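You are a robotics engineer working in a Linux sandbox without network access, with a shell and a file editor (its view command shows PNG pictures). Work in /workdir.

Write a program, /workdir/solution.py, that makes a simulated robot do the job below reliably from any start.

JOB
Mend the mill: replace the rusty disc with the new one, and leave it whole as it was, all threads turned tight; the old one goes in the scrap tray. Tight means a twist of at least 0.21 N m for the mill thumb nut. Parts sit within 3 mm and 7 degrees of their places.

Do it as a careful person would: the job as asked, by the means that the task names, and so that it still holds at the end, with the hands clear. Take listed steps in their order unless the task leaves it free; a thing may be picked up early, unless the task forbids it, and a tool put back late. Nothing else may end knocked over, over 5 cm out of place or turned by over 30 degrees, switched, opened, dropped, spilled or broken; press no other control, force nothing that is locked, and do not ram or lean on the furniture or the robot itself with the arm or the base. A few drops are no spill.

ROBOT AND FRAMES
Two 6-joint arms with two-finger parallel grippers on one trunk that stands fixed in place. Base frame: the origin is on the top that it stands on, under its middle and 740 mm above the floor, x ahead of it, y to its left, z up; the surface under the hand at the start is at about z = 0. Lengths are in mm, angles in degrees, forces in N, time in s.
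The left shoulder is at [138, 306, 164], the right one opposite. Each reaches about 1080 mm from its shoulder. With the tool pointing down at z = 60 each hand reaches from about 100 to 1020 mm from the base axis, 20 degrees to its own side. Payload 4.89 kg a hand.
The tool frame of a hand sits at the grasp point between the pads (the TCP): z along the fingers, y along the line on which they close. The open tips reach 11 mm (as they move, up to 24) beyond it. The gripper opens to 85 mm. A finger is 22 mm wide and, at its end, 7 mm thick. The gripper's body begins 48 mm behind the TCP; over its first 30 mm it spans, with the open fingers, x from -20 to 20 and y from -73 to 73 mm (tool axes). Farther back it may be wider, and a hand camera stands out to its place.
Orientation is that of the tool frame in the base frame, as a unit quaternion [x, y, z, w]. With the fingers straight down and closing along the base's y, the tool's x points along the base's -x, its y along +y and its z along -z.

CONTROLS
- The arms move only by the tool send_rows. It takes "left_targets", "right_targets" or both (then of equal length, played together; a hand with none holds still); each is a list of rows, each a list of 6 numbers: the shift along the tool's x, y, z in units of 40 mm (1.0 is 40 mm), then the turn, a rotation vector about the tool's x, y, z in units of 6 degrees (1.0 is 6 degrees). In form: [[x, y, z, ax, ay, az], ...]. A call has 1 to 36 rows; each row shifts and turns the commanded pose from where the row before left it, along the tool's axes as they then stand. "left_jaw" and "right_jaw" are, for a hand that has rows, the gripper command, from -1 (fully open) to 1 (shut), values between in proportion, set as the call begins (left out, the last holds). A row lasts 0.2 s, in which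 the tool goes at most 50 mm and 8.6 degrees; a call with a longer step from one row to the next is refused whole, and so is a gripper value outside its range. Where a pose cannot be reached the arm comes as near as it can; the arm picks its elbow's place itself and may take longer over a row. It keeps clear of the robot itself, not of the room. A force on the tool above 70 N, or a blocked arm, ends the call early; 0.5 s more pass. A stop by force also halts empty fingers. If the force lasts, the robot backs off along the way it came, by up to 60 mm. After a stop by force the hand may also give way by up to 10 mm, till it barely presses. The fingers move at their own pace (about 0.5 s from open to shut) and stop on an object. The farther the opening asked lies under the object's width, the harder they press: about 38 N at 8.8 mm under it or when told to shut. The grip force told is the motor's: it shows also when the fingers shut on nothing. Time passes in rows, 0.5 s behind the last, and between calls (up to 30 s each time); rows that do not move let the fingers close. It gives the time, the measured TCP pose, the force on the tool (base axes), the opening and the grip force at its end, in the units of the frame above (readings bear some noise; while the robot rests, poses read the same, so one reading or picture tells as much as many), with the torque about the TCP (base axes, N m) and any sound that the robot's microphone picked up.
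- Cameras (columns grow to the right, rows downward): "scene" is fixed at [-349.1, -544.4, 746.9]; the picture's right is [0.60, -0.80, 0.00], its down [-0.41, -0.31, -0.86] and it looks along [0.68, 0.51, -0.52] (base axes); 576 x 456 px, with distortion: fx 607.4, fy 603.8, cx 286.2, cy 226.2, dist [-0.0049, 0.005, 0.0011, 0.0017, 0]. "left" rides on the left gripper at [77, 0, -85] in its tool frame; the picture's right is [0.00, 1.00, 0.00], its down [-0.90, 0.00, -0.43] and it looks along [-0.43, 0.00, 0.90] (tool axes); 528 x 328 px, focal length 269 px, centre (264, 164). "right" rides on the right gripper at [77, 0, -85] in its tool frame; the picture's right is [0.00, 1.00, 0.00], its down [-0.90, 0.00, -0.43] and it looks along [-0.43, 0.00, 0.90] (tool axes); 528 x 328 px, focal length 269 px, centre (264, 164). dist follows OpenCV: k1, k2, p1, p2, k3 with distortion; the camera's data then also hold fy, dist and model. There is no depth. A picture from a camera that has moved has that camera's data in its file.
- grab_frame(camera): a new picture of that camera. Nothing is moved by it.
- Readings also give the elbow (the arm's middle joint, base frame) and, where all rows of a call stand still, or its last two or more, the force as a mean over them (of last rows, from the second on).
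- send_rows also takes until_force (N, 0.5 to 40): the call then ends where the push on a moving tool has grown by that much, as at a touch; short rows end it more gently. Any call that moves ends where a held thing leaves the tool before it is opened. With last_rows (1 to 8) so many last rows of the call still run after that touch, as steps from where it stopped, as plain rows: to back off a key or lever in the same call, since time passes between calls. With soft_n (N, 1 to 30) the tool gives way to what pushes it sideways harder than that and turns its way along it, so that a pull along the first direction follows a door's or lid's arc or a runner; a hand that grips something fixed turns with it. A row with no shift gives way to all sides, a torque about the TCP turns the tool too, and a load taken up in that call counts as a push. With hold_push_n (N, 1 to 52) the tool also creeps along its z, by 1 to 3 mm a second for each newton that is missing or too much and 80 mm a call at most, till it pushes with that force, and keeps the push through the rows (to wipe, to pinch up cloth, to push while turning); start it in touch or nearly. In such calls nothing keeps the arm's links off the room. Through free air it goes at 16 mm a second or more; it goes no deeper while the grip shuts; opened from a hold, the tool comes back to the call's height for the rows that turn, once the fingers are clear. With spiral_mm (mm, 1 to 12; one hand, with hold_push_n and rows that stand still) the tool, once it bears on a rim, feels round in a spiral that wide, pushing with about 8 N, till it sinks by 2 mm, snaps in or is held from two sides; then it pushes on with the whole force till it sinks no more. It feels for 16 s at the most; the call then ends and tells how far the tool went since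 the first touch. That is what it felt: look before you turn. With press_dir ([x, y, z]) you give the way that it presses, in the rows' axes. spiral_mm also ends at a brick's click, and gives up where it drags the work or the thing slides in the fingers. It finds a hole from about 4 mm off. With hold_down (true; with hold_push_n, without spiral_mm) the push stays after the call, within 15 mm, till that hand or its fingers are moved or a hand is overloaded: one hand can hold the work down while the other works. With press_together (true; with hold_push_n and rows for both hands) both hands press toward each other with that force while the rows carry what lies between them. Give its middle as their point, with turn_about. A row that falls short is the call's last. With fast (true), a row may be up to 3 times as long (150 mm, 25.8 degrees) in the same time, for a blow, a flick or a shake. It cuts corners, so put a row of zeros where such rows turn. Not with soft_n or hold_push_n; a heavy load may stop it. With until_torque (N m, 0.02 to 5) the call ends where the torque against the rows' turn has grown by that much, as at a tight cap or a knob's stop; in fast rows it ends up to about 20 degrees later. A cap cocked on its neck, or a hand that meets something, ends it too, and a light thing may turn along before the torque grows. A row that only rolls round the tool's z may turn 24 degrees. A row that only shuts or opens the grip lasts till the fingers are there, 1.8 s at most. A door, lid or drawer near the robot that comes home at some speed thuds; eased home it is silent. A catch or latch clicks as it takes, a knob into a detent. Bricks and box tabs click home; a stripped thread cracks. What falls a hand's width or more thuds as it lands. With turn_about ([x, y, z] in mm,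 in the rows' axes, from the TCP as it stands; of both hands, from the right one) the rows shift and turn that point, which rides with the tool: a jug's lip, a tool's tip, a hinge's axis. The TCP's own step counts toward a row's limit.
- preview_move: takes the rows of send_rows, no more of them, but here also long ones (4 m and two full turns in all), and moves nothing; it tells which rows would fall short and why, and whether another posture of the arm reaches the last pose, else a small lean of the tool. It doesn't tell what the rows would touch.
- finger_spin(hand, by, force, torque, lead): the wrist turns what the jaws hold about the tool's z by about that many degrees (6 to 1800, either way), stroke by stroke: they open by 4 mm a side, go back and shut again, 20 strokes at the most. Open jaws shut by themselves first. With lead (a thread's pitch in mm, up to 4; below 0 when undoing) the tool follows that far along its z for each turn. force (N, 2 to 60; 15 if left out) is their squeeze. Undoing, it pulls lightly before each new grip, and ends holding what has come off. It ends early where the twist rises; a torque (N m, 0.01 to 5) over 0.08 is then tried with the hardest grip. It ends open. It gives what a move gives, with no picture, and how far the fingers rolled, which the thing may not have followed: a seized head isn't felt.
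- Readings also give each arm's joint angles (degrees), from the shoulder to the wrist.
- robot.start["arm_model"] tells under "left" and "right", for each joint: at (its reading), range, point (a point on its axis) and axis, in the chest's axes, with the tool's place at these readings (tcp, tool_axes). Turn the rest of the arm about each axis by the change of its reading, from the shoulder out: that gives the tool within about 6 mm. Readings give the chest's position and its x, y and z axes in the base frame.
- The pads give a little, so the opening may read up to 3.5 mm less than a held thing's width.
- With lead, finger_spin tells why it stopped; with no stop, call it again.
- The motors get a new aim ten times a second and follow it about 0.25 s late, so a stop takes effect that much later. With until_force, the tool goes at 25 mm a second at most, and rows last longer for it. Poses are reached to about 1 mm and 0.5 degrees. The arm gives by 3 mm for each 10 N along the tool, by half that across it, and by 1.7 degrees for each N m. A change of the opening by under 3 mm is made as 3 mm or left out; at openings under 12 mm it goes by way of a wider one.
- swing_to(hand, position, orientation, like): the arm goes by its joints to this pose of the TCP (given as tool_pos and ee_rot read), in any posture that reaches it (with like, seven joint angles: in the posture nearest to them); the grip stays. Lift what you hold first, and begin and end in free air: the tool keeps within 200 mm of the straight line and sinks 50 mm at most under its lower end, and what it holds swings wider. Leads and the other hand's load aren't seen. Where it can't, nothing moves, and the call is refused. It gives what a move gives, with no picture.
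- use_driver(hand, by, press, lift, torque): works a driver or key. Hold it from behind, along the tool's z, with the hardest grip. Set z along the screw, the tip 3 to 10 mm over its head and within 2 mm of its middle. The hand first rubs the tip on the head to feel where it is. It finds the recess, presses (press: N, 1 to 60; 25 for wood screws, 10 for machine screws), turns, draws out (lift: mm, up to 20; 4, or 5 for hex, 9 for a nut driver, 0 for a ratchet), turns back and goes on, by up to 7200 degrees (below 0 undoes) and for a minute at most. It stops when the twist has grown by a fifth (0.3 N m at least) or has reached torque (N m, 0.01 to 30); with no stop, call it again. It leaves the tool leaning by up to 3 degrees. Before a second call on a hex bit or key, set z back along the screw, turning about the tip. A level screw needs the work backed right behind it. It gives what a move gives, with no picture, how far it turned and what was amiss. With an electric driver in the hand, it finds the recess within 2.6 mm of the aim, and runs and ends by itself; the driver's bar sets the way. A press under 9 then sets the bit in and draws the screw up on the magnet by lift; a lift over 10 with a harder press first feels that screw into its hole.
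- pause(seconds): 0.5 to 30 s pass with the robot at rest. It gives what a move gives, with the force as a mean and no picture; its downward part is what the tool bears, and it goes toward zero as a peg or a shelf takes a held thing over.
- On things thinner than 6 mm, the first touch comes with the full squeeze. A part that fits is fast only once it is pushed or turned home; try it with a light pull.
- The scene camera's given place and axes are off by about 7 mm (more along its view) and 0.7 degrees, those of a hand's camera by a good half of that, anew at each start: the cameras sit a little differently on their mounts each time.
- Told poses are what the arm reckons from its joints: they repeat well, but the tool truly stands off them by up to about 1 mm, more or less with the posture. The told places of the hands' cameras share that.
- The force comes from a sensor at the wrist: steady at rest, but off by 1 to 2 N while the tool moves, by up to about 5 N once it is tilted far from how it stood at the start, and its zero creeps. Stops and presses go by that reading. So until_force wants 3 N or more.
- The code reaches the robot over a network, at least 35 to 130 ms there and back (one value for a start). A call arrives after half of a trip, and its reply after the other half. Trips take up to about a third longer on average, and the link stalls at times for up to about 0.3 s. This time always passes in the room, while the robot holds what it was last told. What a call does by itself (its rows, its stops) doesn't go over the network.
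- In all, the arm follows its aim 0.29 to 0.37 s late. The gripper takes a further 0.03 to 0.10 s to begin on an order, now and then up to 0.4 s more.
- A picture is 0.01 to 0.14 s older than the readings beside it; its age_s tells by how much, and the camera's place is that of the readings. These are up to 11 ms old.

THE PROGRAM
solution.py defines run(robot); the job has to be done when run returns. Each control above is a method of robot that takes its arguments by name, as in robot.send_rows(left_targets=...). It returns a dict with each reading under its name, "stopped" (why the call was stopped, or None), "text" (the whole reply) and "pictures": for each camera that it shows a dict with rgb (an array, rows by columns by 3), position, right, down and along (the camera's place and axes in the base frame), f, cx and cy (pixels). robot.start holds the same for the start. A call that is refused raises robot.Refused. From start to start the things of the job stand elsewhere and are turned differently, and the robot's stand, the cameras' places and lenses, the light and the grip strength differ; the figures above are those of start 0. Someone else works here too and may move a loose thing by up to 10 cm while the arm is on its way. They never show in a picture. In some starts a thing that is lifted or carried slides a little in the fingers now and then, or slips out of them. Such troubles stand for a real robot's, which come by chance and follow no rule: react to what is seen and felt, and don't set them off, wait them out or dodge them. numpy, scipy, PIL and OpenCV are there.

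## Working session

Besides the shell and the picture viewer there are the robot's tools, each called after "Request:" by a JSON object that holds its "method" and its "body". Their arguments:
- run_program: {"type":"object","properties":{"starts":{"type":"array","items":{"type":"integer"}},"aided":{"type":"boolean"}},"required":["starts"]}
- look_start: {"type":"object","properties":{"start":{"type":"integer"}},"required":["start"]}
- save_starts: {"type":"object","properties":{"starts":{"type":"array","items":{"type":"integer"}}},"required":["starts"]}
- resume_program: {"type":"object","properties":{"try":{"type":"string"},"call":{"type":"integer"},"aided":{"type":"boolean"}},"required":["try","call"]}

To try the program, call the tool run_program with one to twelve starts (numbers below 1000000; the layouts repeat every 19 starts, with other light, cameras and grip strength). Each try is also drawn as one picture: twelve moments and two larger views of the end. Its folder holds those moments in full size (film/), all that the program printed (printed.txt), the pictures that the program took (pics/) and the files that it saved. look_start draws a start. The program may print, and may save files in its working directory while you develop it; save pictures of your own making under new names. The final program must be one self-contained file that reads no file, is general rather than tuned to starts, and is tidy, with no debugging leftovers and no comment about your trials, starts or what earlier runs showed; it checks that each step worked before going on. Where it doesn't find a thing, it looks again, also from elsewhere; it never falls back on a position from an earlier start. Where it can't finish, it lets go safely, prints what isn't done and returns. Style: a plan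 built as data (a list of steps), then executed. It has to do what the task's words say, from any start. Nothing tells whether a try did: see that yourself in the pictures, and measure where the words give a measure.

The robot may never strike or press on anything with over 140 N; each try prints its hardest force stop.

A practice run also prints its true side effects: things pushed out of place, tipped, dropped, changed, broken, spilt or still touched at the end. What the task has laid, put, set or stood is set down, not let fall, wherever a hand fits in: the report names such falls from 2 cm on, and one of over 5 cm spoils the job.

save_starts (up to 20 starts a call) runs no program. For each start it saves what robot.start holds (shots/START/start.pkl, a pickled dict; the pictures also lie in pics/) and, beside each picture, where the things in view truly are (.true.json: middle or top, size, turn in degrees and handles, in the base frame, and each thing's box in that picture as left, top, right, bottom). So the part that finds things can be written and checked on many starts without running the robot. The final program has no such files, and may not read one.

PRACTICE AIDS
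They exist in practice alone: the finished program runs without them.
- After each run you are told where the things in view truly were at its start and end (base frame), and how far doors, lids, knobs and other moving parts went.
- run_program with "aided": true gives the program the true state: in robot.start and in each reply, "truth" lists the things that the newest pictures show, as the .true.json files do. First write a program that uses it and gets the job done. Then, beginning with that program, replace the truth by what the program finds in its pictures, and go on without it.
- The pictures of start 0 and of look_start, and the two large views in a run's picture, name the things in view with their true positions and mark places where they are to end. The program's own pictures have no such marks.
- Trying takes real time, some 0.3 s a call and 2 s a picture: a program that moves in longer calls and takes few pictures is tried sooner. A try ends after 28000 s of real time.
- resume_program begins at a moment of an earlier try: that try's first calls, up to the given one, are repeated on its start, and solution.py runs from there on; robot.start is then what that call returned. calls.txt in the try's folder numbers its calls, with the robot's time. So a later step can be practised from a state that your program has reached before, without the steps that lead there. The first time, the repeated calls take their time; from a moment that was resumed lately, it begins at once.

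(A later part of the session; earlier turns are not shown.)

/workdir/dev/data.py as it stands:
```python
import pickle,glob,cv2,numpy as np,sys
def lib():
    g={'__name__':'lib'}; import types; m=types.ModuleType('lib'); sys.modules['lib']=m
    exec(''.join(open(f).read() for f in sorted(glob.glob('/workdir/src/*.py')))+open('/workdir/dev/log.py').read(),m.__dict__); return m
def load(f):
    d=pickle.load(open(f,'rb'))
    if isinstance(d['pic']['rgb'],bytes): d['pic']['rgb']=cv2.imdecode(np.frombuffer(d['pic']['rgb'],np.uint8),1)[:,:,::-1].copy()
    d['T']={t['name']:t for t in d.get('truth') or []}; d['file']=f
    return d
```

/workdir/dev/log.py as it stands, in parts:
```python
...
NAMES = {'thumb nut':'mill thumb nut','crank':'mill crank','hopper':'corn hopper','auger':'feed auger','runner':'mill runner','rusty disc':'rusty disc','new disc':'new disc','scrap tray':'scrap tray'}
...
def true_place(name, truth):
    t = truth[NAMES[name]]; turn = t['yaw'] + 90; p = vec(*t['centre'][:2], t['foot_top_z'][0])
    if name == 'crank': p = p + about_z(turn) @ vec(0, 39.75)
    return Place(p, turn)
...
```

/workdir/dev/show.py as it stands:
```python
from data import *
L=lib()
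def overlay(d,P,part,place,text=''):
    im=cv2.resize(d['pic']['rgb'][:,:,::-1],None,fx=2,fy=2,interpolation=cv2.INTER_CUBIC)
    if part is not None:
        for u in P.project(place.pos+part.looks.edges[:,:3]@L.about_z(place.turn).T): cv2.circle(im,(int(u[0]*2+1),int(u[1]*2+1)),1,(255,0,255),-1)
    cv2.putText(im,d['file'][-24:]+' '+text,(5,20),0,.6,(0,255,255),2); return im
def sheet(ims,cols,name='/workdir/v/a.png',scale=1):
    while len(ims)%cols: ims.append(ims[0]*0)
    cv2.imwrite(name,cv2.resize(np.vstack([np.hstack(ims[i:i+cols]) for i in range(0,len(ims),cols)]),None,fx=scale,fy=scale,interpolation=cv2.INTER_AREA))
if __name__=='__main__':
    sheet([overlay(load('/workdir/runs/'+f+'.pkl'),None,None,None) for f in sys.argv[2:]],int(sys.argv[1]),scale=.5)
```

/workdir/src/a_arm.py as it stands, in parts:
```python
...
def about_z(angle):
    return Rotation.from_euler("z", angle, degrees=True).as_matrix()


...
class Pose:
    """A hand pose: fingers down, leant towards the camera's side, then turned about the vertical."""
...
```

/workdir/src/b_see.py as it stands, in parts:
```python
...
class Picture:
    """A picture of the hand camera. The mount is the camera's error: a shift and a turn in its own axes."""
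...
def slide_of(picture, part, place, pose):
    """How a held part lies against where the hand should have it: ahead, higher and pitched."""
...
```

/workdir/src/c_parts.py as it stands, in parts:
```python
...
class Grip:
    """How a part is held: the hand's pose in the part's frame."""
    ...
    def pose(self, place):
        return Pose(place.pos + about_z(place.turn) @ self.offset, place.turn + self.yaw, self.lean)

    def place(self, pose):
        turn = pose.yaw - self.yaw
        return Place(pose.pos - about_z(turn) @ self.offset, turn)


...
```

View /workdir/v/a.png

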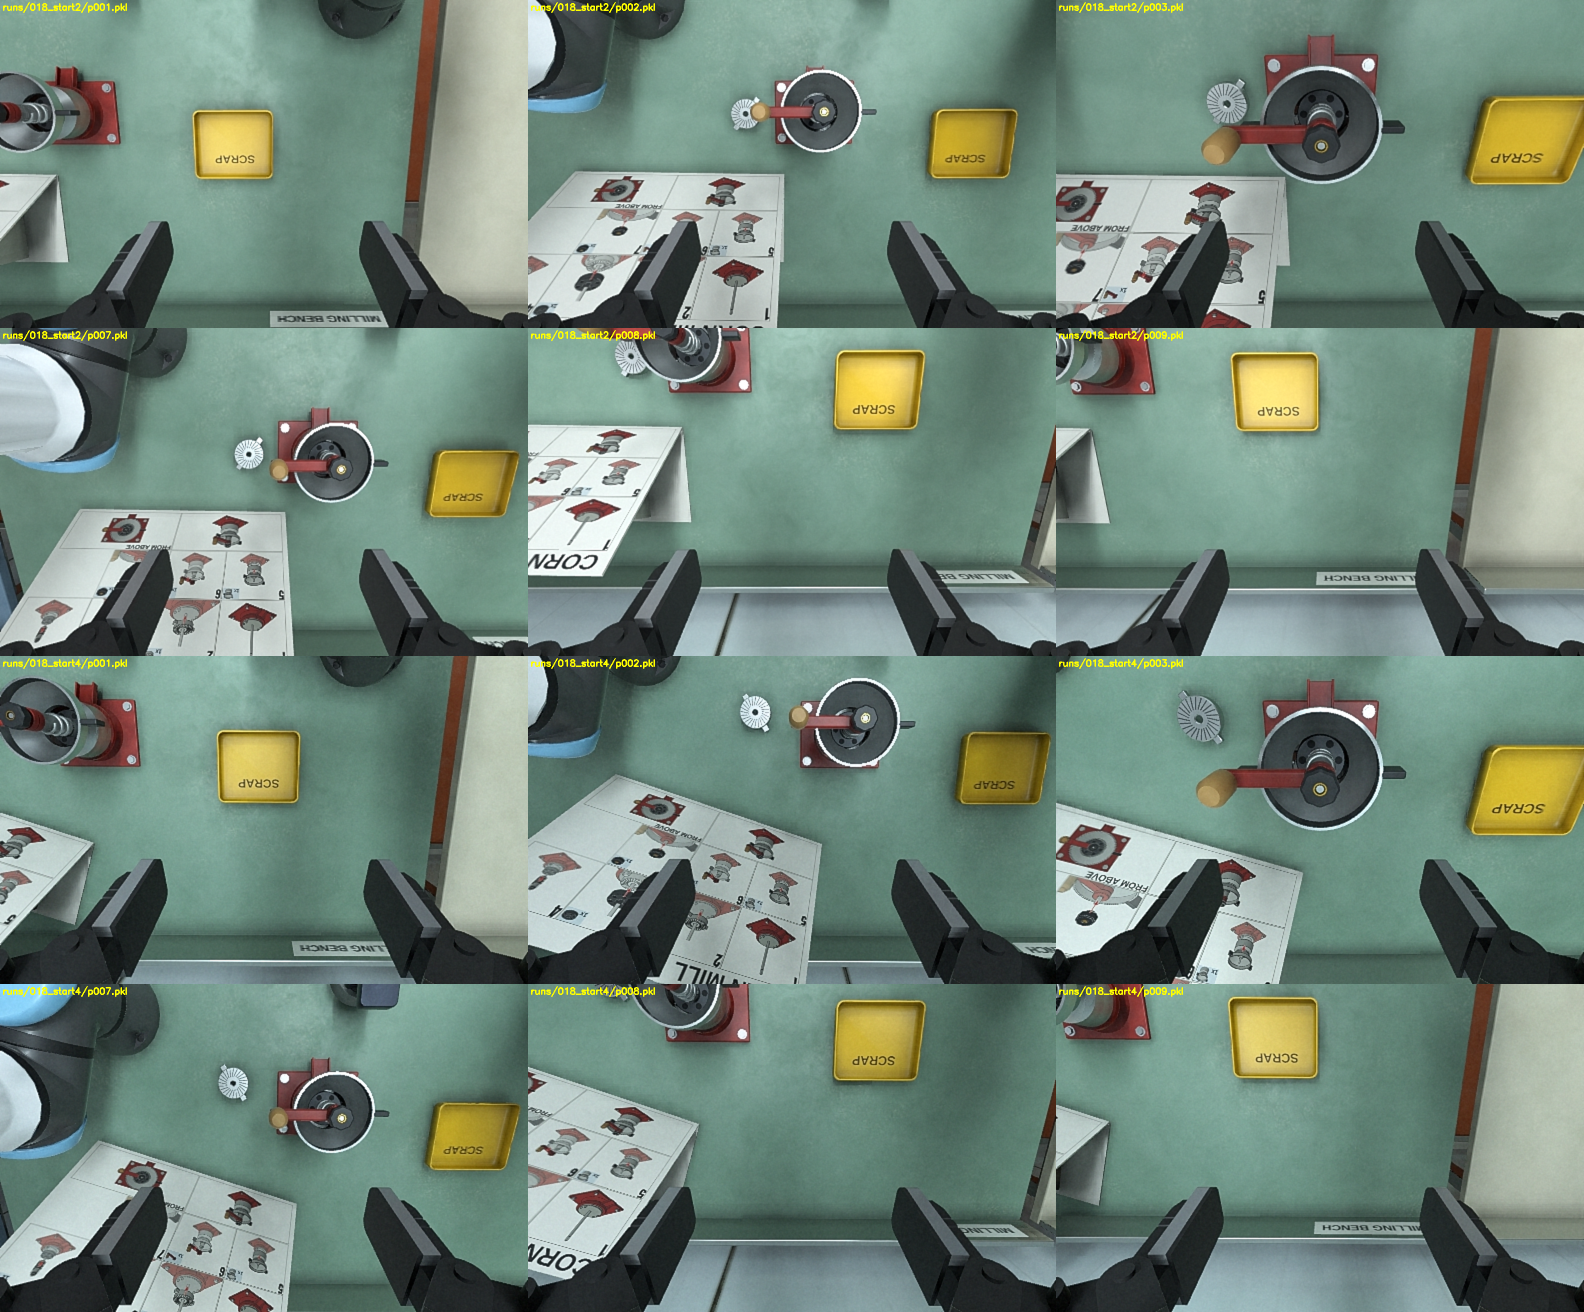

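```bash
cd /workdir/dev && python - <<'E'
import json,numpy as np,glob
for i in range(19):
    T={}
    for f in glob.glob(f'/workdir/shots/{i}/pics/000_*.true.json'): T.update({x['name']:x for x in json.load(open(f))['things']})
    m=np.array(T['corn hopper']['centre'][:2]); L=T['corn mill leaflet']
    tr=T.get('scrap tray')
    print(i,m,'disc',T['new disc']['centre'][:2],np.array(T['new disc']['centre'][:2])-m,T['new disc']['yaw'],'tray',tr and (np.array(tr['centre'][:2])-m,tr['yaw']),'leaf',np.array(L['centre'][:2])-m,L['yaw'])
E
sed -n 150,420p ../runs/018_start1/log.txt | cut -c1-170 | grep -v "send<look" | awk 'NR<200'
```

```text
0 [320.  90.] disc [207.0, -25.0] [-113. -115.] -167.0 tray (array([ 60., 300.]), -90.0) leaf [ 187. -354.] -102.0
1 [270.  40.] disc [244.0, -193.0] [ -26. -233.] -52.0 tray (array([ 60., 300.]), -90.0) leaf [ 281. -221.] -96.0
2 [ 270. -110.] disc [271.0, -240.0] [   1. -130.] -38.0 tray None leaf [ 214. -270.] -91.0
3 [220. -60.] disc [323.0, -214.0] [ 103. -154.] -131.0 tray (array([ 60., 300.]), -90.0) leaf [ 286. -311.] -85.0
4 [220. -60.] disc [182.0, -216.0] [ -38. -156.] 33.0 tray None leaf [ 233. -259.] -109.0
5 [370. 140.] disc [365.0, -89.0] [  -5. -229.] -68.0 tray (array([ 60., 300.]), -90.0) leaf [ 260. -227.] -77.0
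6 [ 370. -110.] disc [243.0, -198.0] [-127.  -88.] 133.0 tray (array([ 60., 300.]), -90.0) leaf [ 286. -259.] -83.0
7 [420.  40.] disc [261.0, -34.0] [-159.  -74.] -80.0 tray (array([ 60., 300.]), -90.0) leaf [ 260. -271.] -105.0
8 [ 370. -110.] disc [197.0, -206.0] [-173.  -96.] 87.0 tray (array([ 60., 300.]), -90.0) leaf [ 207. -291.] -88.0
9 [420.  40.] disc [190.0, -150.0] [-230. -190.] -103.0 tray (array([ 60., 300.]), -90.0) leaf [ 183. -315.] -85.0
10 [420.  90.] disc [287.0, 13.0] [-133.  -77.] 142.0 tray (array([ 60., 300.]), -90.0) leaf [ 282. -146.] -91.0
11 [420.  40.] disc [200.0, 37.0] [-220.   -3.] 35.0 tray (array([ 60., 300.]), -90.0) leaf [ 174. -251.] -91.0
12 [420. -60.] disc [196.0, -306.0] [-224. -246.] -128.0 tray (array([ 60., 300.]), -90.0) leaf [ 176. -335.] -104.0
13 [270. 140.] disc [144.0, 217.0] [-126.   77.] -33.0 tray (array([ 60., 300.]), -90.0) leaf [ 240. -262.] -84.0
14 [320. 140.] disc [139.0, -78.0] [-181. -218.] -32.0 tray (array([ 60., 300.]), -90.0) leaf [ 148. -364.] -103.0
15 [220. -60.] disc [230.0, -221.0] [  10. -161.] -101.0 tray (array([ 60., 300.]), -90.0) leaf [ 187. -276.] -88.0
16 [320. 140.] disc [222.0, -44.0] [ -98. -184.] -95.0 tray (array([ 60., 300.]), -90.0) leaf [ 228. -282.] -74.0
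17 [420.  90.] disc [337.0, -46.0] [ -83. -136.] 37.0 tray (array([ 60., 300.]), -90.0) leaf [ 297. -321.] -93.0
18 [420.  90.] disc [338.0, -88.0] [ -82. -178.] -15.0 tray (array([ 60., 300.]), -90.0) leaf [ 221. -357.] -76.0
145 t251 send<follow<move [490.0, 509.0, 134.4] yaw 90.0 tilt 0.0 F [0.1, -1.0, -2.6] T 0.01 w 8.1  
147 PIC p020 ['look', 'set_down'] HELD hopper off(tool-level) [-0.5 -0.   0.6] turn 0.0 tilt 0
148 t256 send<follow<feel [490.4, 509.4, 99.4] yaw 90.0 tilt 0.2 F [0.6, -0.5, -2.1] T 0.02 w 8.1 stopped in row 14 (left hand): the force on the tool changed by as much 
149 t256 send<follow<move [490.4, 509.5, 99.6] yaw 90.0 tilt 0.2 F [0.1, -0.4, -2.6] T 0.02 w 8.1  
150 t258 send<jaws<let_go [490.4, 509.5, 99.5] yaw 90.0 tilt 0.2 F [0.0, -0.3, 0.0] T 0.03 w 35.1  
151 t259 send<follow<move [490.1, 509.3, 144.6] yaw 90.0 tilt 0.2 F [0.3, -0.8, 0.0] T 0.01 w 35.1  
153 PIC p021 ['look', 'let_go'] 
   # STEP take off the auger
154 t262 send<follow<move [489.9, 508.3, 260.1] yaw 90.0 tilt 0.1 F [0.5, -1.0, -0.2] T 0.0 w 35.1  
155 t268 send<follow<move [270.4, 39.7, 260.6] yaw -89.8 tilt 0.4 F [-0.1, -0.2, -0.4] T 0.01 w 35.1  
156 t269 send<follow<move [270.5, 39.3, 213.0] yaw -89.8 tilt 0.2 F [-0.4, -0.4, 0.3] T 0.02 w 35.1  
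157 t271 send<jaws<take [270.4, 39.4, 213.0] yaw -89.8 tilt 0.4 F [-0.3, -0.3, 0.3] T 0.02 w 60.5  
158 t275 send<follow<feel [270.8, 39.3, 145.1] yaw -89.8 tilt 0.4 F [-0.1, -1.0, 0.3] T 0.01 w 60.5  
159 t276 send<follow<move [270.8, 39.3, 145.2] yaw -89.8 tilt 0.4 F [-0.2, -0.4, 0.8] T 0.01 w 60.5  
160 t277 send<follow<move [270.4, 40.2, 145.4] yaw -89.8 tilt 0.4 F [0.0, -1.1, 0.2] T 0.02 w 60.5  
161 t278 send<jaws<take [270.3, 40.3, 145.3] yaw -89.8 tilt 0.3 F [-0.4, -0.3, 0.6] T 0.0 w 30.0  
163 PIC p022 ['look', 'take'] HELD auger off(tool-level) [0.3 0.7 0.2] turn -0.2 tilt 0
164 t285 send<follow<feel [269.9, 40.2, 257.9] yaw -89.8 tilt 0.3 F [0.0, -0.7, -1.5] T 0.0 w 30.0  
165 t286 send<follow<move [270.0, 40.1, 267.7] yaw -89.8 tilt 0.3 F [-0.1, -0.7, -2.2] T 0.0 w 30.0  
167 PIC p023 ['look', 'lift'] HELD auger off(tool-level) [ 0.2 -0.   0. ] turn -0.2 tilt 0
168 t291 send<follow<move [391.2, 530.2, 267.7] yaw -90.2 tilt 0.2 F [-0.7, -0.9, -1.3] T 0.0 w 30.0  
169 t293 send<follow<move [390.3, 530.6, 102.7] yaw -90.3 tilt 0.1 F [-0.2, -1.0, -0.3] T 0.02 w 30.0  
171 PIC p024 ['look', 'set_down'] HELD auger off(tool-level) [ 0.6 -0.3 -0.2] turn 0.3 tilt 0
172 t298 send<follow<feel [390.8, 530.4, 67.4] yaw -90.3 tilt 0.1 F [0.0, -0.4, 0.7] T 0.01 w 30.0 stopped in row 14 (left hand): the force on the tool changed by as much
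173 t299 send<follow<move [389.7, 530.2, 67.9] yaw -90.3 tilt 0.3 F [-0.4, -0.8, -1.0] T 0.0 w 30.0  
174 t300 send<jaws<let_go [389.8, 530.2, 67.9] yaw -89.8 tilt 0.3 F [0.0, -0.5, 0.1] T 0.01 w 59.9  
175 t302 send<follow<move [390.4, 530.3, 120.1] yaw -89.8 tilt 0.1 F [-0.3, -1.1, -0.3] T 0.01 w 59.9  
177 PIC p025 ['look', 'let_go'] 
   # STEP take off the runner
178 t304 send<follow<move [390.3, 530.0, 260.1] yaw -89.8 tilt 0.2 F [-0.2, -1.1, -0.8] T 0.0 w 59.9  
179 t308 send<follow<move [269.9, 45.3, 258.6] yaw -89.9 tilt 32.8 F [0.4, 0.7, -0.1] T -0.01 w 59.9  
180 t309 send<follow<move [270.2, 45.0, 212.4] yaw -89.8 tilt 33.1 F [0.8, 0.6, -0.2] T -0.04 w 59.9  
181 t311 send<jaws<take [270.2, 45.0, 212.3] yaw -89.8 tilt 33.1 F [0.8, 0.8, -0.3] T -0.05 w 72.1  
182 t318 send<follow<feel [270.5, 44.7, 86.9] yaw -89.8 tilt 33.1 F [0.7, 0.8, 0.3] T -0.03 w 72.1  
183 t319 send<follow<move [270.5, 44.7, 86.9] yaw -89.8 tilt 33.1 F [0.6, 0.8, 0.5] T -0.02 w 72.1  
184 t320 send<follow<move [270.5, 44.7, 86.9] yaw -89.8 tilt 33.1 F [0.7, 0.5, 0.3] T -0.03 w 72.1  
185 t321 send<follow<move [269.6, 44.1, 85.9] yaw -89.8 tilt 33.1 F [0.6, 0.6, 0.5] T -0.05 w 72.1  
186 t323 send<jaws<take [269.5, 44.5, 86.0] yaw -90.2 tilt 33.1 F [0.5, 0.1, 0.1] T -0.02 w 55.9  
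188 PIC p026 ['look', 'take'] HELD runner off(tool-level) [-0.5  0.5  0.5] turn 0.2 tilt 0
189 t330 send<follow<feel [269.4, 43.3, 213.9] yaw -90.2 tilt 33.1 F [0.5, 0.5, -3.1] T -0.02 w 55.9  
190 t331 send<follow<move [268.8, 44.3, 223.3] yaw -90.2 tilt 33.1 F [0.1, 0.1, -3.3] T 0.01 w 55.9  
192 PIC p027 ['look', 'lift'] HELD runner off(tool-level) [-0.7  0.1  0.1] turn 0.2 tilt 0
193 t334 send<follow<move [460.4, 144.7, 224.0] yaw -90.2 tilt 33.1 F [-0.1, 0.4, -2.4] T 0.04 w 55.9  
194 t336 send<follow<move [460.2, 145.0, 59.8] yaw -90.2 tilt 32.9 F [0.2, 0.3, -2.6] T 0.03 w 55.9  
196 PIC p028 ['look', 'set_down'] HELD runner off(tool-level) [-1.1 -0.2  0.5] turn 0.3 tilt 0
197 t341 send<follow<feel [460.3, 144.1, 24.1] yaw -90.1 tilt 32.7 F [0.1, -0.1, -2.0] T 0.02 w 55.9 stopped in row 14 (left hand): the force on the tool changed by as mu
198 t342 send<follow<move [460.3, 144.1, 24.3] yaw -90.1 tilt 32.7 F [0.2, 0.0, -2.0] T 0.01 w 55.9  
199 t343 send<jaws<let_go [460.3, 144.1, 24.2] yaw -90.1 tilt 32.7 F [0.1, -0.3, 0.6] T 0.01 w 72.4  
200 t344 send<follow<move [459.6, 144.2, 69.9] yaw -90.1 tilt 32.7 F [0.2, 0.4, -1.3] T 0.01 w 72.4  
202 PIC p029 ['look', 'let_go'] 
   # STEP put the rusty disc in the scrap tray
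203 t348 send<follow<move [460.2, 144.6, 260.3] yaw -90.1 tilt 32.7 F [0.7, 0.4, -0.9] T -0.04 w 72.4  
204 t350 send<follow<move [329.9, 339.9, 259.9] yaw -89.9 tilt 0.5 F [-0.2, -1.1, -0.2] T 0.02 w 72.4  
205 t351 send<follow<move [330.1, 339.8, 225.3] yaw -89.8 tilt 0.2 F [0.4, -0.1, 0.3] T 0.02 w 72.4  
207 PIC p030 ['look', '_see'] 
   # SEE scrap tray [330. 340.   0.] 0.0 in view 
208 t353 send<follow<move [329.9, 339.8, 260.4] yaw -89.8 tilt 0.2 F [-0.1, -0.8, -0.8] T 0.01 w 72.4  
209 t356 send<follow<move [268.3, 44.7, 259.8] yaw -90.2 tilt 33.0 F [0.7, 1.0, -0.1] T -0.03 w 72.4  
210 t357 send<follow<move [269.6, 44.9, 213.3] yaw -90.2 tilt 33.2 F [0.8, 0.7, 0.7] T -0.04 w 72.4  
211 t358 send<jaws<take [269.5, 45.0, 213.2] yaw -90.2 tilt 33.2 F [0.3, 0.6, 0.2] T 0.01 w 72.4  
212 t366 send<follow<feel [269.0, 46.3, 70.2] yaw -90.2 tilt 33.2 F [0.7, 0.4, 0.3] T -0.04 w 72.4  
213 t367 send<follow<move [269.1, 46.3, 70.3] yaw -90.2 tilt 33.2 F [0.9, 0.4, 0.4] T -0.06 w 72.4  
214 t368 send<follow<move [269.7, 45.2, 70.3] yaw -90.2 tilt 33.2 F [0.7, 0.4, 0.3] T -0.05 w 72.4  
215 t370 send<jaws<take [270.3, 45.7, 70.1] yaw -90.2 tilt 33.1 F [1.0, 2.0, 2.8] T -0.04 w 55.9  
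217 PIC p031 ['look', 'take'] HELD rusty disc off(tool-level) [0.7 0.7 0.4] turn 0.2 tilt 0
218 t378 send<follow<feel [270.1, 45.9, 214.7] yaw -90.2 tilt 33.0 F [0.8, 0.8, -3.2] T -0.06 w 55.9  
219 t379 send<follow<move [270.2, 45.6, 224.1] yaw -90.2 tilt 33.0 F [1.0, 0.4, -3.6] T -0.08 w 55.9  
221 PIC p032 ['look', 'lift'] HELD rusty disc off(tool-level) [0.6 0.7 0.3] turn 0.2 tilt 0
222 t384 send<follow<move [330.2, 345.8, 225.8] yaw -90.0 tilt 32.9 F [0.5, 0.4, -2.7] T -0.01 w 55.9  
223 t385 send<follow<move [330.2, 346.0, 65.3] yaw -89.9 tilt 32.8 F [0.9, 0.7, -2.3] T -0.05 w 55.9  
225 PIC p033 ['look', 'set_down'] HELD rusty disc off(tool-level) [ 0.9 -0.2 -0.3] turn 0.0 tilt 0
226 t390 send<follow<feel [329.9, 345.3, 28.2] yaw -90.0 tilt 32.9 F [0.8, -0.2, -2.4] T -0.03 w 55.9 stopped in row 14 (left hand): the force on the tool changed by as m
227 t392 send<follow<move [330.4, 346.0, 28.8] yaw -90.0 tilt 32.9 F [0.0, -0.5, -2.6] T 0.03 w 55.9  
228 t394 send<jaws<let_go [330.4, 345.1, 28.8] yaw -90.0 tilt 32.9 F [0.6, -0.4, 0.7] T -0.01 w 72.4  
229 t395 send<follow<move [329.5, 344.6, 64.7] yaw -89.9 tilt 32.7 F [0.0, 0.7, -0.9] T 0.01 w 72.4  
231 PIC p034 ['look', 'let_go'] 
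   # STEP lay the new disc ready
232 t398 send<follow<move [330.1, 345.9, 259.4] yaw -89.9 tilt 32.7 F [0.7, 0.4, -0.7] T -0.03 w 72.4  
233 t402 send<follow<move [270.3, 41.0, 331.2] yaw 0.1 tilt 15.2 F [-0.1, -0.6, 0.4] T -0.01 w 72.4  
235 PIC p035 ['look', '_see'] 
   # SEE new disc [ 244. -193.    0.] 38.0 in view 
236 preview every row is in reach
   # grip Grip(offset=array([ 0. ,  0. , 21.7]), yaw=55, lean=0) Pose(pos=array([ 244. , -193. ,   21.7]), yaw=93.0, lean=0)
237 t407 send<follow<move [243.8, -192.1, 261.5] yaw 93.1 tilt 0.1 F [0.4, -0.9, -0.5] T 0.02 w 72.4  
238 t409 send<follow<move [244.5, -193.6, 82.8] yaw 93.0 tilt 0.2 F [0.3, -1.0, 0.1] T 0.03 w 72.4  
240 PIC p036 ['look', '_see'] 
   # SEE new disc [ 244. -193.    0.] 38.0 in view 
241 t411 send<follow<move [243.4, -193.4, 51.5] yaw 93.0 tilt 0.2 F [0.0, -0.9, 0.3] T 0.03 w 72.4  
242 t412 send<jaws<take [243.6, -193.4, 51.5] yaw 93.0 tilt 0.2 F [0.1, -0.7, 0.7] T 0.02 w 72.4  
243 t414 send<follow<feel [243.5, -193.4, 22.3] yaw 93.0 tilt 0.2 F [0.4, -0.9, 0.0] T 0.03 w 72.4  
244 t416 send<follow<move [243.6, -193.4, 22.4] yaw 93.0 tilt 0.2 F [0.4, -0.7, 0.0] T 0.03 w 72.4  
245 t416 send<follow<move [244.5, -192.9, 21.5] yaw 93.0 tilt 0.2 F [0.2, -0.8, -0.2] T 0.03 w 72.4  
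246 t419 send<jaws<take [244.1, -193.2, 21.8] yaw 93.0 tilt 0.2 F [0.8, -1.1, -0.6] T 0.02 w 55.6  
248 PIC p037 ['look', 'take'] HELD new disc off(tool-level) [ 0.1 -0.9 -0.1] turn 0.0 tilt 0
249 t422 send<follow<move [243.8, -192.9, 221.7] yaw 93.0 tilt 0.3 F [0.1, -0.8, -3.8] T 0.0 w 55.6  
251 PIC p038 ['look', 'lift'] HELD new disc off(tool-level) [ 0.  -1.1  0. ] turn 0.0 tilt 0
252 t425 send<follow<move [269.9, 39.9, 259.8] yaw 93.0 tilt 0.2 F [0.4, -0.5, -3.2] T 0.02 w 55.6  
253 t428 send<follow<move [561.1, 190.0, 223.3] yaw 55.0 tilt 0.3 F [-0.4, -1.4, -3.5] T 0.01 w 55.6  
254 t430 send<follow<move [559.8, 189.5, 56.7] yaw 55.1 tilt 0.2 F [0.1, -0.7, -2.9] T 0.01 w 55.6  
256 PIC p039 ['look', 'set_down'] HELD new disc off(tool-level) [ 0.4  0.1 -0.2] turn -0.1 tilt 0
257 t435 send<follow<feel [560.2, 189.6, 21.7] yaw 55.1 tilt 0.2 F [-0.4, -0.6, -2.3] T 0.01 w 55.6 stopped in row 14 (left hand): the force on the tool changed by as muc
258 t436 send<follow<move [560.2, 189.6, 21.7] yaw 55.1 tilt 0.2 F [-0.1, -1.0, -2.9] T 0.02 w 55.6  
259 t437 send<jaws<let_go [560.3, 189.6, 22.7] yaw 55.1 tilt 0.2 F [0.0, -0.9, -0.6] T 0.02 w 72.4  
260 t438 send<follow<move [560.0, 189.8, 60.8] yaw 55.1 tilt 0.2 F [0.3, -1.0, -1.2] T 0.01 w 72.4  
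262 PIC p040 ['look', 'let_go'] 
   # STEP put on the new disc
263 t442 send<follow<move [560.2, 189.4, 216.2] yaw 55.0 tilt 0.1 F [0.3, -0.7, -1.0] T 0.0 w 72.4  
265 PIC p041 ['look', '_see'] 
   # SEE new disc [560. 190.   0.] 0.0 in view 
266 t444 send<follow<move [560.1, 189.6, 259.7] yaw 55.0 tilt 0.1 F [0.4, -1.0, -0.8] T 0.0 w 72.4  
267 t449 send<follow<move [560.2, 189.6, 259.8] yaw -90.2 tilt 0.2 F [0.1, -1.0, 0.0] T -0.01 w 72.4  
268 t451 send<follow<move [560.2, 188.9, 81.4] yaw -90.2 tilt 0.2 F [0.5, -0.4, -0.5] T 0.02 w 72.4  
270 PIC p042 ['look', '_see'] 
   # SEE new disc [560. 190.   0.] 0.0 in view 
271 t454 send<follow<move [560.2, 194.3, 51.5] yaw -90.2 tilt 32.9 F [0.8, -0.3, 0.1] T -0.04 w 72.4  
272 t455 send<jaws<take [560.1, 194.4, 51.4] yaw -90.3 tilt 32.8 F [0.6, -0.3, 0.1] T -0.03 w 72.4  
273 t457 send<follow<feel [560.5, 194.6, 24.5] yaw -89.9 tilt 33.2 F [0.6, 0.1, 0.0] T -0.03 w 72.4  
274 t458 send<follow<move [560.6, 194.6, 24.6] yaw -89.9 tilt 33.1 F [0.6, 0.7, 0.2] T -0.03 w 72.4  
275 t459 send<follow<move [560.1, 195.5, 24.4] yaw -89.9 tilt 33.1 F [0.5, 0.6, 0.5] T -0.02 w 72.4  
276 t460 send<follow<move [559.6, 194.5, 24.4] yaw -89.9 tilt 33.1 F [0.6, 0.6, 0.4] T -0.02 w 72.4  
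277 t462 send<jaws<take [559.6, 194.8, 24.6] yaw -89.9 tilt 33.1 F [1.2, 0.2, 0.4] T -0.04 w 55.9  
279 PIC p043 ['look', 'take'] HELD new disc off(tool-level) [-0.1  0.4 -0.1] turn -0.1 tilt 0
280 t465 send<follow<move [559.2, 194.3, 224.0] yaw -89.9 tilt 33.1 F [0.7, -0.1, -3.5] T -0.04 w 55.9  
282 PIC p044 ['look', 'lift'] HELD new disc off(tool-level) [-0.7 -0.5  0.4] turn -0.1 tilt 0
283 t469 send<follow<move [269.3, 45.7, 223.8] yaw -89.9 tilt 33.1 F [1.0, 0.2, -2.9] T -0.07 w 55.9  
284 t470 send<follow<move [269.4, 45.2, 212.6] yaw -89.9 tilt 33.1 F [0.9, -0.6, -2.6] T -0.03 w 55.9  
285 t471 send<follow<move [269.3, 45.3, 212.5] yaw -89.9 tilt 33.1 F [0.9, -0.6, -2.6] T -0.03 w 55.9  
286 t472 send<follow<move [270.8, 44.8, 212.7] yaw -89.9 tilt 33.1 F [0.3, 0.2, -2.8] T 0.01 w 55.9  
287 t473 send<follow<move [269.7, 44.3, 211.6] yaw -90.0 tilt 32.8 F [0.8, 0.2, -2.8] T -0.04 w 55.9  
289 PIC p045 ['look', 'thread_on'] HELD new disc off(tool-level) [-0.6  0.2 -0.2] turn -0.1 tilt 1
290 t481 send<follow<feel [269.2, 44.4, 70.9] yaw -90.0 tilt 32.8 F [0.8, 0.5, -2.5] T -0.03 w 55.9 stopped in row 30 (left hand): the force on the tool changed by as muc
   # gap 0.4
291 t482 send<follow<move [269.3, 44.4, 71.1] yaw -89.9 tilt 33.0 F [0.9, 0.5, -3.0] T -0.05 w 55.9  
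292 t484 send<jaws<let_go [269.3, 44.3, 71.1] yaw -90.0 tilt 32.4 F [1.1, 0.7, 0.2] T -0.06 w 72.4  
293 t486 send<follow<move [270.0, 44.4, 223.5] yaw -90.3 tilt 32.8 F [0.5, 0.0, -0.5] T -0.03 w 72.4  
295 PIC p046 ['look', 'let_go'] 
   # STEP put on the runner
296 t488 send<follow<move [270.1, 44.0, 260.0] yaw -90.3 tilt 32.8 F [0.3, 0.0, -0.3] T -0.01 w 72.4  
297 t490 send<follow<move [461.3, 138.1, 260.0] yaw -90.2 tilt 0.1 F [-0.5, -1.6, 0.0] T 0.0 w 72.4  
298 t492 send<follow<move [460.3, 138.8, 225.0] yaw -90.2 tilt 0.3 F [-0.2, -1.6, 0.4] T 0.02 w 72.4  
300 PIC p047 ['look', '_see'] 
   # SEE runner [460. 140.   0.] 0.0 in view 
301 t494 send<follow<move [460.2, 140.4, 90.4] yaw -90.2 tilt 0.3 F [0.0, -1.5, 0.4] T 0.02 w 72.4  
303 PIC p048 ['look', '_see'] 
   # SEE runner [460. 140.   0.] 0.0 in view 
304 t497 send<follow<move [460.3, 144.2, 60.1] yaw -89.7 tilt 33.1 F [0.4, 0.0, 0.4] T 0.01 w 72.4  
305 t499 send<jaws<take [460.3, 144.3, 60.0] yaw -89.9 tilt 32.9 F [0.3, 0.0, 0.4] T 0.01 w 72.4  
306 t501 send<follow<feel [460.7, 144.3, 24.2] yaw -89.8 tilt 32.9 F [1.2, 0.0, 0.3] T -0.05 w 72.4  
307 t502 send<follow<move [460.8, 144.3, 24.3] yaw -89.9 tilt 32.9 F [1.4, 0.2, 0.0] T -0.06 w 72.4  
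308 t503 send<follow<move [459.3, 144.8, 24.1] yaw -89.9 tilt 32.9 F [1.4, -0.3, 0.5] T -0.08 w 72.4  
309 t504 send<follow<move [460.3, 145.3, 25.2] yaw -89.9 tilt 32.9 F [0.9, 0.4, 0.8] T -0.03 w 72.4  
310 t506 send<jaws<take [460.5, 145.5, 25.3] yaw -90.1 tilt 33.2 F [1.1, 0.7, 0.1] T -0.05 w 55.9  
312 PIC p049 ['look', 'take'] HELD runner off(tool-level) [ 0.5  0.5 -0.8] turn 0.1 tilt 0
313 t510 send<follow<move [460.2, 145.9, 224.6] yaw -90.1 tilt 33.1 F [0.7, -0.1, -3.5] T -0.03 w 55.9  
315 PIC p050 ['look', 'lift'] HELD runner off(tool-level) [-0.  -0.3 -1. ] turn 0.1 tilt 0
316 t513 send<follow<move [270.2, 46.2, 225.5] yaw -90.0 tilt 33.2 F [0.9, 0.7, -2.4] T -0.05 w 55.9  
317 t514 send<follow<move [270.2, 46.0, 213.2] yaw -90.0 tilt 32.9 F [1.1, 0.7, -1.8] T -0.05 w 55.9  
318 t515 send<follow<move [270.1, 45.8, 212.4] yaw -90.1 tilt 33.0 F [0.4, 0.7, -2.3] T -0.01 w 55.9  
319 t516 send<follow<move [269.8, 44.1, 212.7] yaw -90.1 tilt 33.0 F [0.5, 0.5, -2.3] T -0.01 w 55.9  
320 t517 send<follow<move [270.1, 45.3, 212.4] yaw -90.1 tilt 33.2 F [1.3, 0.8, -2.5] T -0.05 w 55.9  
322 PIC p051 ['look', 'thread_on'] HELD runner off(tool-level) [ 0.2 -0.1 -1.1] turn 0.1 tilt 0
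323 t524 send<follow<feel [269.9, 45.1, 87.0] yaw -90.0 tilt 33.2 F [0.9, -0.2, -1.3] T -0.01 w 55.9 stopped in row 26 (left hand): the force on the tool changed by as mu
   # gap 0.5
324 t526 send<follow<move [269.9, 45.0, 87.2] yaw -90.1 tilt 33.1 F [0.7, 0.1, -2.3] T -0.03 w 55.9  
325 t527 send<jaws<let_go [269.7, 44.6, 87.8] yaw -90.1 tilt 33.1 F [0.3, 0.2, 0.4] T 0.02 w 72.4  
326 t529 send<follow<move [269.6, 45.0, 222.6] yaw -90.0 tilt 32.9 F [0.3, -0.4, 0.2] T 0.0 w 72.4  
328 PIC p052 ['look', 'let_go'] 
   # STEP put on the auger
329 t531 send<follow<move [269.6, 44.4, 260.5] yaw -90.1 tilt 32.9 F [0.2, -0.5, -0.1] T 0.0 w 72.4  
330 t535 send<follow<move [389.6, 529.6, 274.8] yaw -90.0 tilt 0.4 F [0.2, -2.0, -0.4] T -0.01 w 72.4  
332 PIC p053 ['look', '_see'] 
   # SEE auger [389. 530.   0.] 0.0 in view 
333 t538 send<follow<move [389.2, 529.8, 140.3] yaw -90.0 tilt 0.0 F [-0.4, -0.7, 0.2] T 0.02 w 72.4  
335 PIC p054 ['look', '_see'] 
   # SEE auger [389. 530.   0.] 0.0 in view 
336 t540 send<follow<move [389.3, 529.9, 110.2] yaw -90.0 tilt 0.0 F [0.5, -0.9, 0.3] T 0.0 w 72.4  
337 t541 send<jaws<take [389.3, 529.9, 110.1] yaw -90.0 tilt 0.1 F [0.3, -1.0, 0.3] T 0.0 w 60.5  
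338 t544 send<follow<feel [389.4, 529.9, 67.4] yaw -90.0 tilt 0.1 F [-0.6, -0.8, 0.5] T 0.01 w 60.5  
339 t545 send<follow<move [389.4, 529.9, 67.4] yaw -90.0 tilt 0.1 F [-0.6, -1.3, 0.5] T 0.01 w 60.5  
340 t547 send<jaws<take [389.5, 529.8, 67.5] yaw -90.0 tilt 0.2 F [-0.5, -2.2, 3.2] T 0.02 w 30.0  
342 PIC p055 ['look', 'take'] HELD auger off(tool-level) [ 0.8 -0.5  0. ] turn 0.0 tilt 0
343 t551 send<follow<move [388.7, 529.3, 266.1] yaw -90.0 tilt 0.0 F [0.1, -1.1, -1.6] T 0.01 w 30.0  
345 PIC p056 ['look', 'lift'] HELD auger off(tool-level) [ 0.3 -0.9 -0.4] turn 0.0 tilt 0
346 t556 send<follow<move [270.2, 40.5, 266.0] yaw -90.0 tilt 0.2 F [0.8, -0.8, -1.4] T 0.0 w 30.0  
347 t557 send<follow<move [270.6, 40.5, 255.2] yaw -90.0 tilt 0.0 F [-0.1, -1.3, -0.7] T 0.02 w 30.0  
348 t558 send<follow<move [270.6, 40.5, 254.9] yaw -90.0 tilt 0.0 F [0.0, -1.9, -0.8] T 0.03 w 30.0  
349 t559 send<follow<move [269.6, 40.1, 255.7] yaw -90.0 tilt 0.0 F [0.1, -1.6, -0.8] T 0.02 w 30.0  
351 PIC p057 ['look', 'thread_on'] HELD auger off(tool-level) [ 0.1  0.3 -0.1] turn 0.0 tilt 0
352 t566 send<follow<feel [269.7, 39.7, 145.2] yaw -90.0 tilt 0.0 F [0.5, -1.6, 1.8] T 0.02 w 30.0 stopped in row 23 (left hand): the force on the tool changed by as much
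   # gap -0.3
353 t567 send<follow<move [269.8, 39.9, 145.6] yaw -90.0 tilt 0.2 F [0.8, -1.4, -0.6] T 0.02 w 30.0  
354 t568 send<jaws<let_go [269.8, 39.9, 145.6] yaw -90.0 tilt 0.2 F [0.9, -1.3, 0.4] T 0.03 w 59.9  
355 t570 send<follow<move [269.6, 40.7, 223.5] yaw -90.0 tilt 0.0 F [0.3, -1.4, -0.7] T 0.0 w 59.9  
357 PIC p058 ['look', 'let_go'] 
   # STEP put on the hopper
358 t572 send<follow<move [269.4, 40.4, 260.3] yaw -90.0 tilt 0.0 F [0.5, -1.0, 0.2] T 0.01 w 59.9  
359 t576 send<follow<move [491.0, 439.2, 300.2] yaw -90.0 tilt 0.1 F [-0.4, -2.1, -0.3] T 0.0 w 59.9  
361 PIC p059 ['look', '_see'] 
   # SEE hopper [490. 440.   0.] 0.0 in view 
```

```bash
cd /workdir/dev && cat > sl.py <<'E'
from show import *
import time
C=pickle.load(open('/workdir/v/cal.pkl','rb'))
PARTS={p.name:p for p in (L.NUT,L.CRANK,L.HOPPER,L.AUGER,L.RUNNER,L.OLD_DISC,L.NEW_DISC,L.TRAY)}
S={};bad=[]
def pose_of(d):
    rot=d['rot']; yaw=np.degrees(np.arctan2(-rot[0,1],rot[1,1])); f=L.about_z(-yaw)@rot[:,2]
    return L.Pose(d['pos'],yaw,np.degrees(np.arctan2(f[0],-f[2])))
for run,(mount,mp,mt) in C.items():
    for f in sorted(glob.glob(run+'/p*.pkl')):
        d=load(f)
        if not d['held'] or L.NAMES[d['held']] not in d['T'] or (sys.argv[1:] and d['held'] not in sys.argv[1:]): continue
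        p=PARTS[d['held']]; P=L.Picture(d['pic'],mount); pose=pose_of(d); pl=L.Grip(*d['grip']).place(pose)
        t=time.time(); s=L.slide_of(P,p,pl,pose); t=time.time()-t
        T=d['T'][L.NAMES[p.name]]; tr=L.true_place(p.name,d['T']); off=L.about_z(-pose.yaw)@(tr.pos-pl.pos)
        slid=abs(off[2])>2.5 or T['tilt']>2
        if slid: print(f[-24:],p.name,d['who'][2],'true',np.round(off,1),T['tilt'],'est',np.round(s,1))
        else:
            S.setdefault((p.name,d['grip'][2]),[]).append([s[0]-off[0],s[1]-off[2],s[2]])
            if abs(s[1]-off[2])>3 or abs(s[2])>4: bad.append(overlay(d,P,p,pl,'%s %s'%(p.name,np.round(s,1))))
for k,v in sorted(S.items()):
    v=np.array(v); print(k,len(v),[np.round(np.percentile(v[:,i],[0,10,50,90,100]),1).tolist() for i in range(3)])
print(len(bad),t)
if bad: sheet(bad[::max(1,len(bad)//12)][:12],3,scale=.5)
E
python sl.py
python - <<'E'
from data import *
import json
for run in sorted(glob.glob('/workdir/runs/01[78]_start*')):
    i=int(run.split('start')[1]); T={}
    for f in glob.glob(f'/workdir/shots/{i}/pics/000_*.true.json'): T.update({x['name']:x for x in json.load(open(f))['things']})
    d=load(run+'/p007.pkl'); e=load(run+'/p001.pkl')
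    print(i,[(n,np.array(dd['T'][n]['centre'])-T[n]['centre']) for dd in (d,e) for n in dd['T'] if n in T and np.abs(np.array(dd['T'][n]['centre'])-T[n]['centre']).max()>2])
E
grep -l MOVED ../runs/*/log.txt; tail -12 ../runs/018_start13/log.txt | cut -c1-260; python -c "
import pickle; S=pickle.load(open('/workdir/shots/0/start.pkl','rb')); print(S['arm_model']['left']); print([k for k in S])"
```

```text
uns/018_start10/p012.pkl thumb nut set_down true [ 0.4 -0.9 -2. ] 5 est [ 0.6  2.  12. ]
uns/018_start10/p013.pkl thumb nut run true [-0.5 -1.  -2.9] 6 est [0.4 1.1 9.4]
runs/018_start3/p011.pkl thumb nut lift true [0.3 0.  3.5] 0 est [0.8 3.1 0.4]
runs/018_start3/p012.pkl thumb nut set_down true [ 0.1 -0.2  3.2] 0 est [0.5 4.  4.1]
runs/018_start3/p015.pkl crank lift true [ -1.6  -0.4 -24.1] 10 est [  0.6 -10.2  -2.6]
runs/018_start3/p016.pkl crank set_down true [ -1.1  -0.1 -24. ] 10 est [  0.6 -25.9   0.4]
runs/018_start3/p017.pkl crank run true [ 0.1  0.  -8. ] 0 est [  1.6 -11.    0. ]
runs/018_start5/p019.pkl hopper lift true [  0.4  -0.8 -17.3] 0 est [  1.4 -18.8   1.1]
runs/018_start5/p020.pkl hopper set_down true [  1.7  -0.1 -22.8] 2 est [  0.  -18.    0.8]
runs/018_start5/p021.pkl hopper run true [  1.6  -0.4 -21. ] 2 est [  1.4 -19.2   0. ]
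runs/018_start6/p016.pkl crank set_down true [-1.1  0.  -5.3] 4 est [ 0.5 -3.6 -4.1]
runs/018_start6/p062.pkl hopper lift true [ 1.  -0.9 -7.6] 3 est [ 0.4 -4.4  0.8]
runs/018_start6/p063.pkl hopper thread_on true [ 0.9 -0.3 -7.6] 3 est [-0.4 -3.5  0.4]
runs/018_start9/p014.pkl crank take true [-0.9 -0.  -6.5] 4 est [  0.4 -14.6   3. ]
runs/018_start9/p015.pkl crank lift true [-0.3 -0.5 -5.8] 4 est [ 0.4 -3.5 -6. ]
runs/018_start9/p016.pkl crank set_down true [-1.1 -0.7 -9. ] 6 est [-0.2 -4.4 -8.6]
runs/018_start9/p023.pkl auger run true [  0.6  -0.2 -36.6] 0 est [  0.9 -20.1   0. ]
('auger', 0.0) 46 [[-1.4, -0.3, 0.7, 1.7, 2.2], [-2.3, -1.8, -0.9, 0.3, 1.2], [-3.8, 4.7, 6.0, 7.5, 10.9]]
('crank', 0.0) 48 [[0.1, 0.4, 1.0, 1.9, 2.2], [-4.2, -3.5, -2.2, -1.4, -0.8], [-5.2, -3.4, 0.0, 1.5, 4.5]]
('hopper', 0.0) 47 [[-0.5, -0.2, 0.7, 1.7, 2.1], [-3.9, -3.1, -1.2, 0.3, 0.9], [0.0, 0.4, 1.1, 3.0, 3.4]]
('new disc', 0) 21 [[-1.0, -0.8, 0.1, 0.7, 1.0], [-2.7, -2.5, -1.9, -0.7, -0.5], [-3.0, -1.5, -0.8, 0.0, 0.8]]
('new disc', 33) 21 [[-0.6, -0.4, 0.3, 1.3, 1.7], [-2.0, -1.7, -1.1, -0.3, -0.0], [-2.6, -1.9, -1.1, -0.4, -0.4]]
('runner', 33) 45 [[-0.6, -0.1, 1.4, 2.0, 3.3], [-1.2, -0.7, 0.2, 0.9, 1.0], [-0.4, 0.2, 0.8, 1.5, 1.5]]
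('rusty disc', 33) 21 [[-1.8, -1.0, -0.0, 1.4, 2.3], [-2.7, -1.4, -0.6, 0.1, 0.5], [-5.6, -3.4, -1.1, 1.1, 1.5]]
('thumb nut', 0.0) 61 [[-1.1, 0.4, 1.4, 2.0, 2.6], [-3.9, -2.1, -1.2, 0.4, 2.0], [-8.6, -3.0, 1.1, 3.4, 4.9]]
73 0.019762516021728516
87 t152 send<roll<unscrew [270.2, 139.8, 195.3] yaw -157.4 tilt 0.3 F [0.2, 0.0, 0.0] T 0.0 w 41.6  
88 t153 send<follow<move [270.2, 139.8, 195.3] yaw -157.2 tilt 0.3 F [0.2, 0.0, 0.0] T 0.0 w 41.6  
89 t155 send<jaws<unscrew [270.2, 139.8, 195.4] yaw -157.2 tilt 0.3 F [-0.3, 0.6, 0.6] T 0.03 w 28.8  
90 t158 send<roll<unscrew [270.5, 140.0, 197.0] yaw 112.6 tilt 0.1 F [0.6, -0.3, -0.4] T -0.01 w 28.8  
91 t159 send<follow<feel [270.5, 139.8, 203.0] yaw 112.4 tilt 0.1 F [0.3, -0.2, -0.6] T -0.01 w 28.8  
92 t160 send<follow<feel [270.1, 140.1, 216.0] yaw 112.4 tilt 0.1 F [0.3, -0.4, -1.4] T -0.01 w 28.8  
93 t161 send<follow<move [270.0, 140.0, 226.7] yaw 112.4 tilt 0.1 F [0.2, -0.2, -0.8] T -0.02 w 28.8  
94 t162 send<look<lift [270.0, 140.0, 226.5] yaw 112.4 tilt 0.1 F [0.3, -0.2, -0.5] T -0.02 w 28.8  
95 PIC p011 ['look', 'lift'] HELD thumb nut off(tool-level) [ 0.   0.  -0.5] turn 0.1 tilt 0
96 t165 send<follow<move [265.0, 428.1, 227.3] yaw 112.4 tilt 0.3 F [0.3, -0.9, -0.1] T 0.01 w 28.8  {'left hand out of reach, approached as far as the arm can': "row 9 (row 9: the arm would meet the robot's body; short by 8.0 mm and 0.0 degrees)"}
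97 t166 send<look<run [265.0, 428.1, 227.2] yaw 112.4 tilt 0.3 F [0.2, -0.7, 0.0] T 0.01 w 28.8  
98 PIC p012 ['look', 'run'] HELD thumb nut off(tool-level) [-0.1  0.  -0.2] turn 0.1 tilt 0
{'at': [-34.19, -7.23, 0.01, 93.68, 86.44, 89.97, -34.2], 'range': [[-170.0, 170.0], [-95.0, 112.0], [0.0, 0.0], [2.0, 164.0], [-66.0, 273.0], [-170.0, 170.0], [-175.0, 175.0]], 'point': [[60.0, 420.0, 0.0], [137.5, 305.8, 0.0], [137.5, 305.8, 0.0], [19.7, 384.1, 421.7], [343.3, 604.0, 445.9], [414.7, 498.9, 445.9], [497.4, 555.1, 345.9]], 'axis': [[0.0, 0.0, -1.0], [-0.5619, 0.8272, 0.0], [0.0, 0.0, 0.0], [-0.5619, 0.8272, 0.0], [0.5619, -0.8272, 0.0], [0.8272, 0.5619, -0.0002], [-0.0002, 0.0006, 1.0]], 'slides': [False, False, False, False, False, False, False], 'tcp': [497.4, 555.0, 203.9], 'tool_axes': [[-1.0, 0.0002, -0.0002], [0.0002, 1.0, -0.0006], [0.0002, -0.0006, -1.0]]}
['stopped', 'text', 't', 'left_tool_pos', 'left_ee_rot', 'left_contact_force', 'left_torque', 'left_width', 'left_finger_force', 'left_joint angles', 'left_elbow', 'right_tool_pos', 'right_ee_rot', 'right_contact_force', 'right_torque', 'right_width', 'right_finger_force', 'right_joint angles', 'right_elbow', 'chest position', 'chest axes', 'pictures', 'arm_model']Traceback (most recent call last):
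  File "<stdin>", line 7, in <module>
KeyError: 'centre'
```

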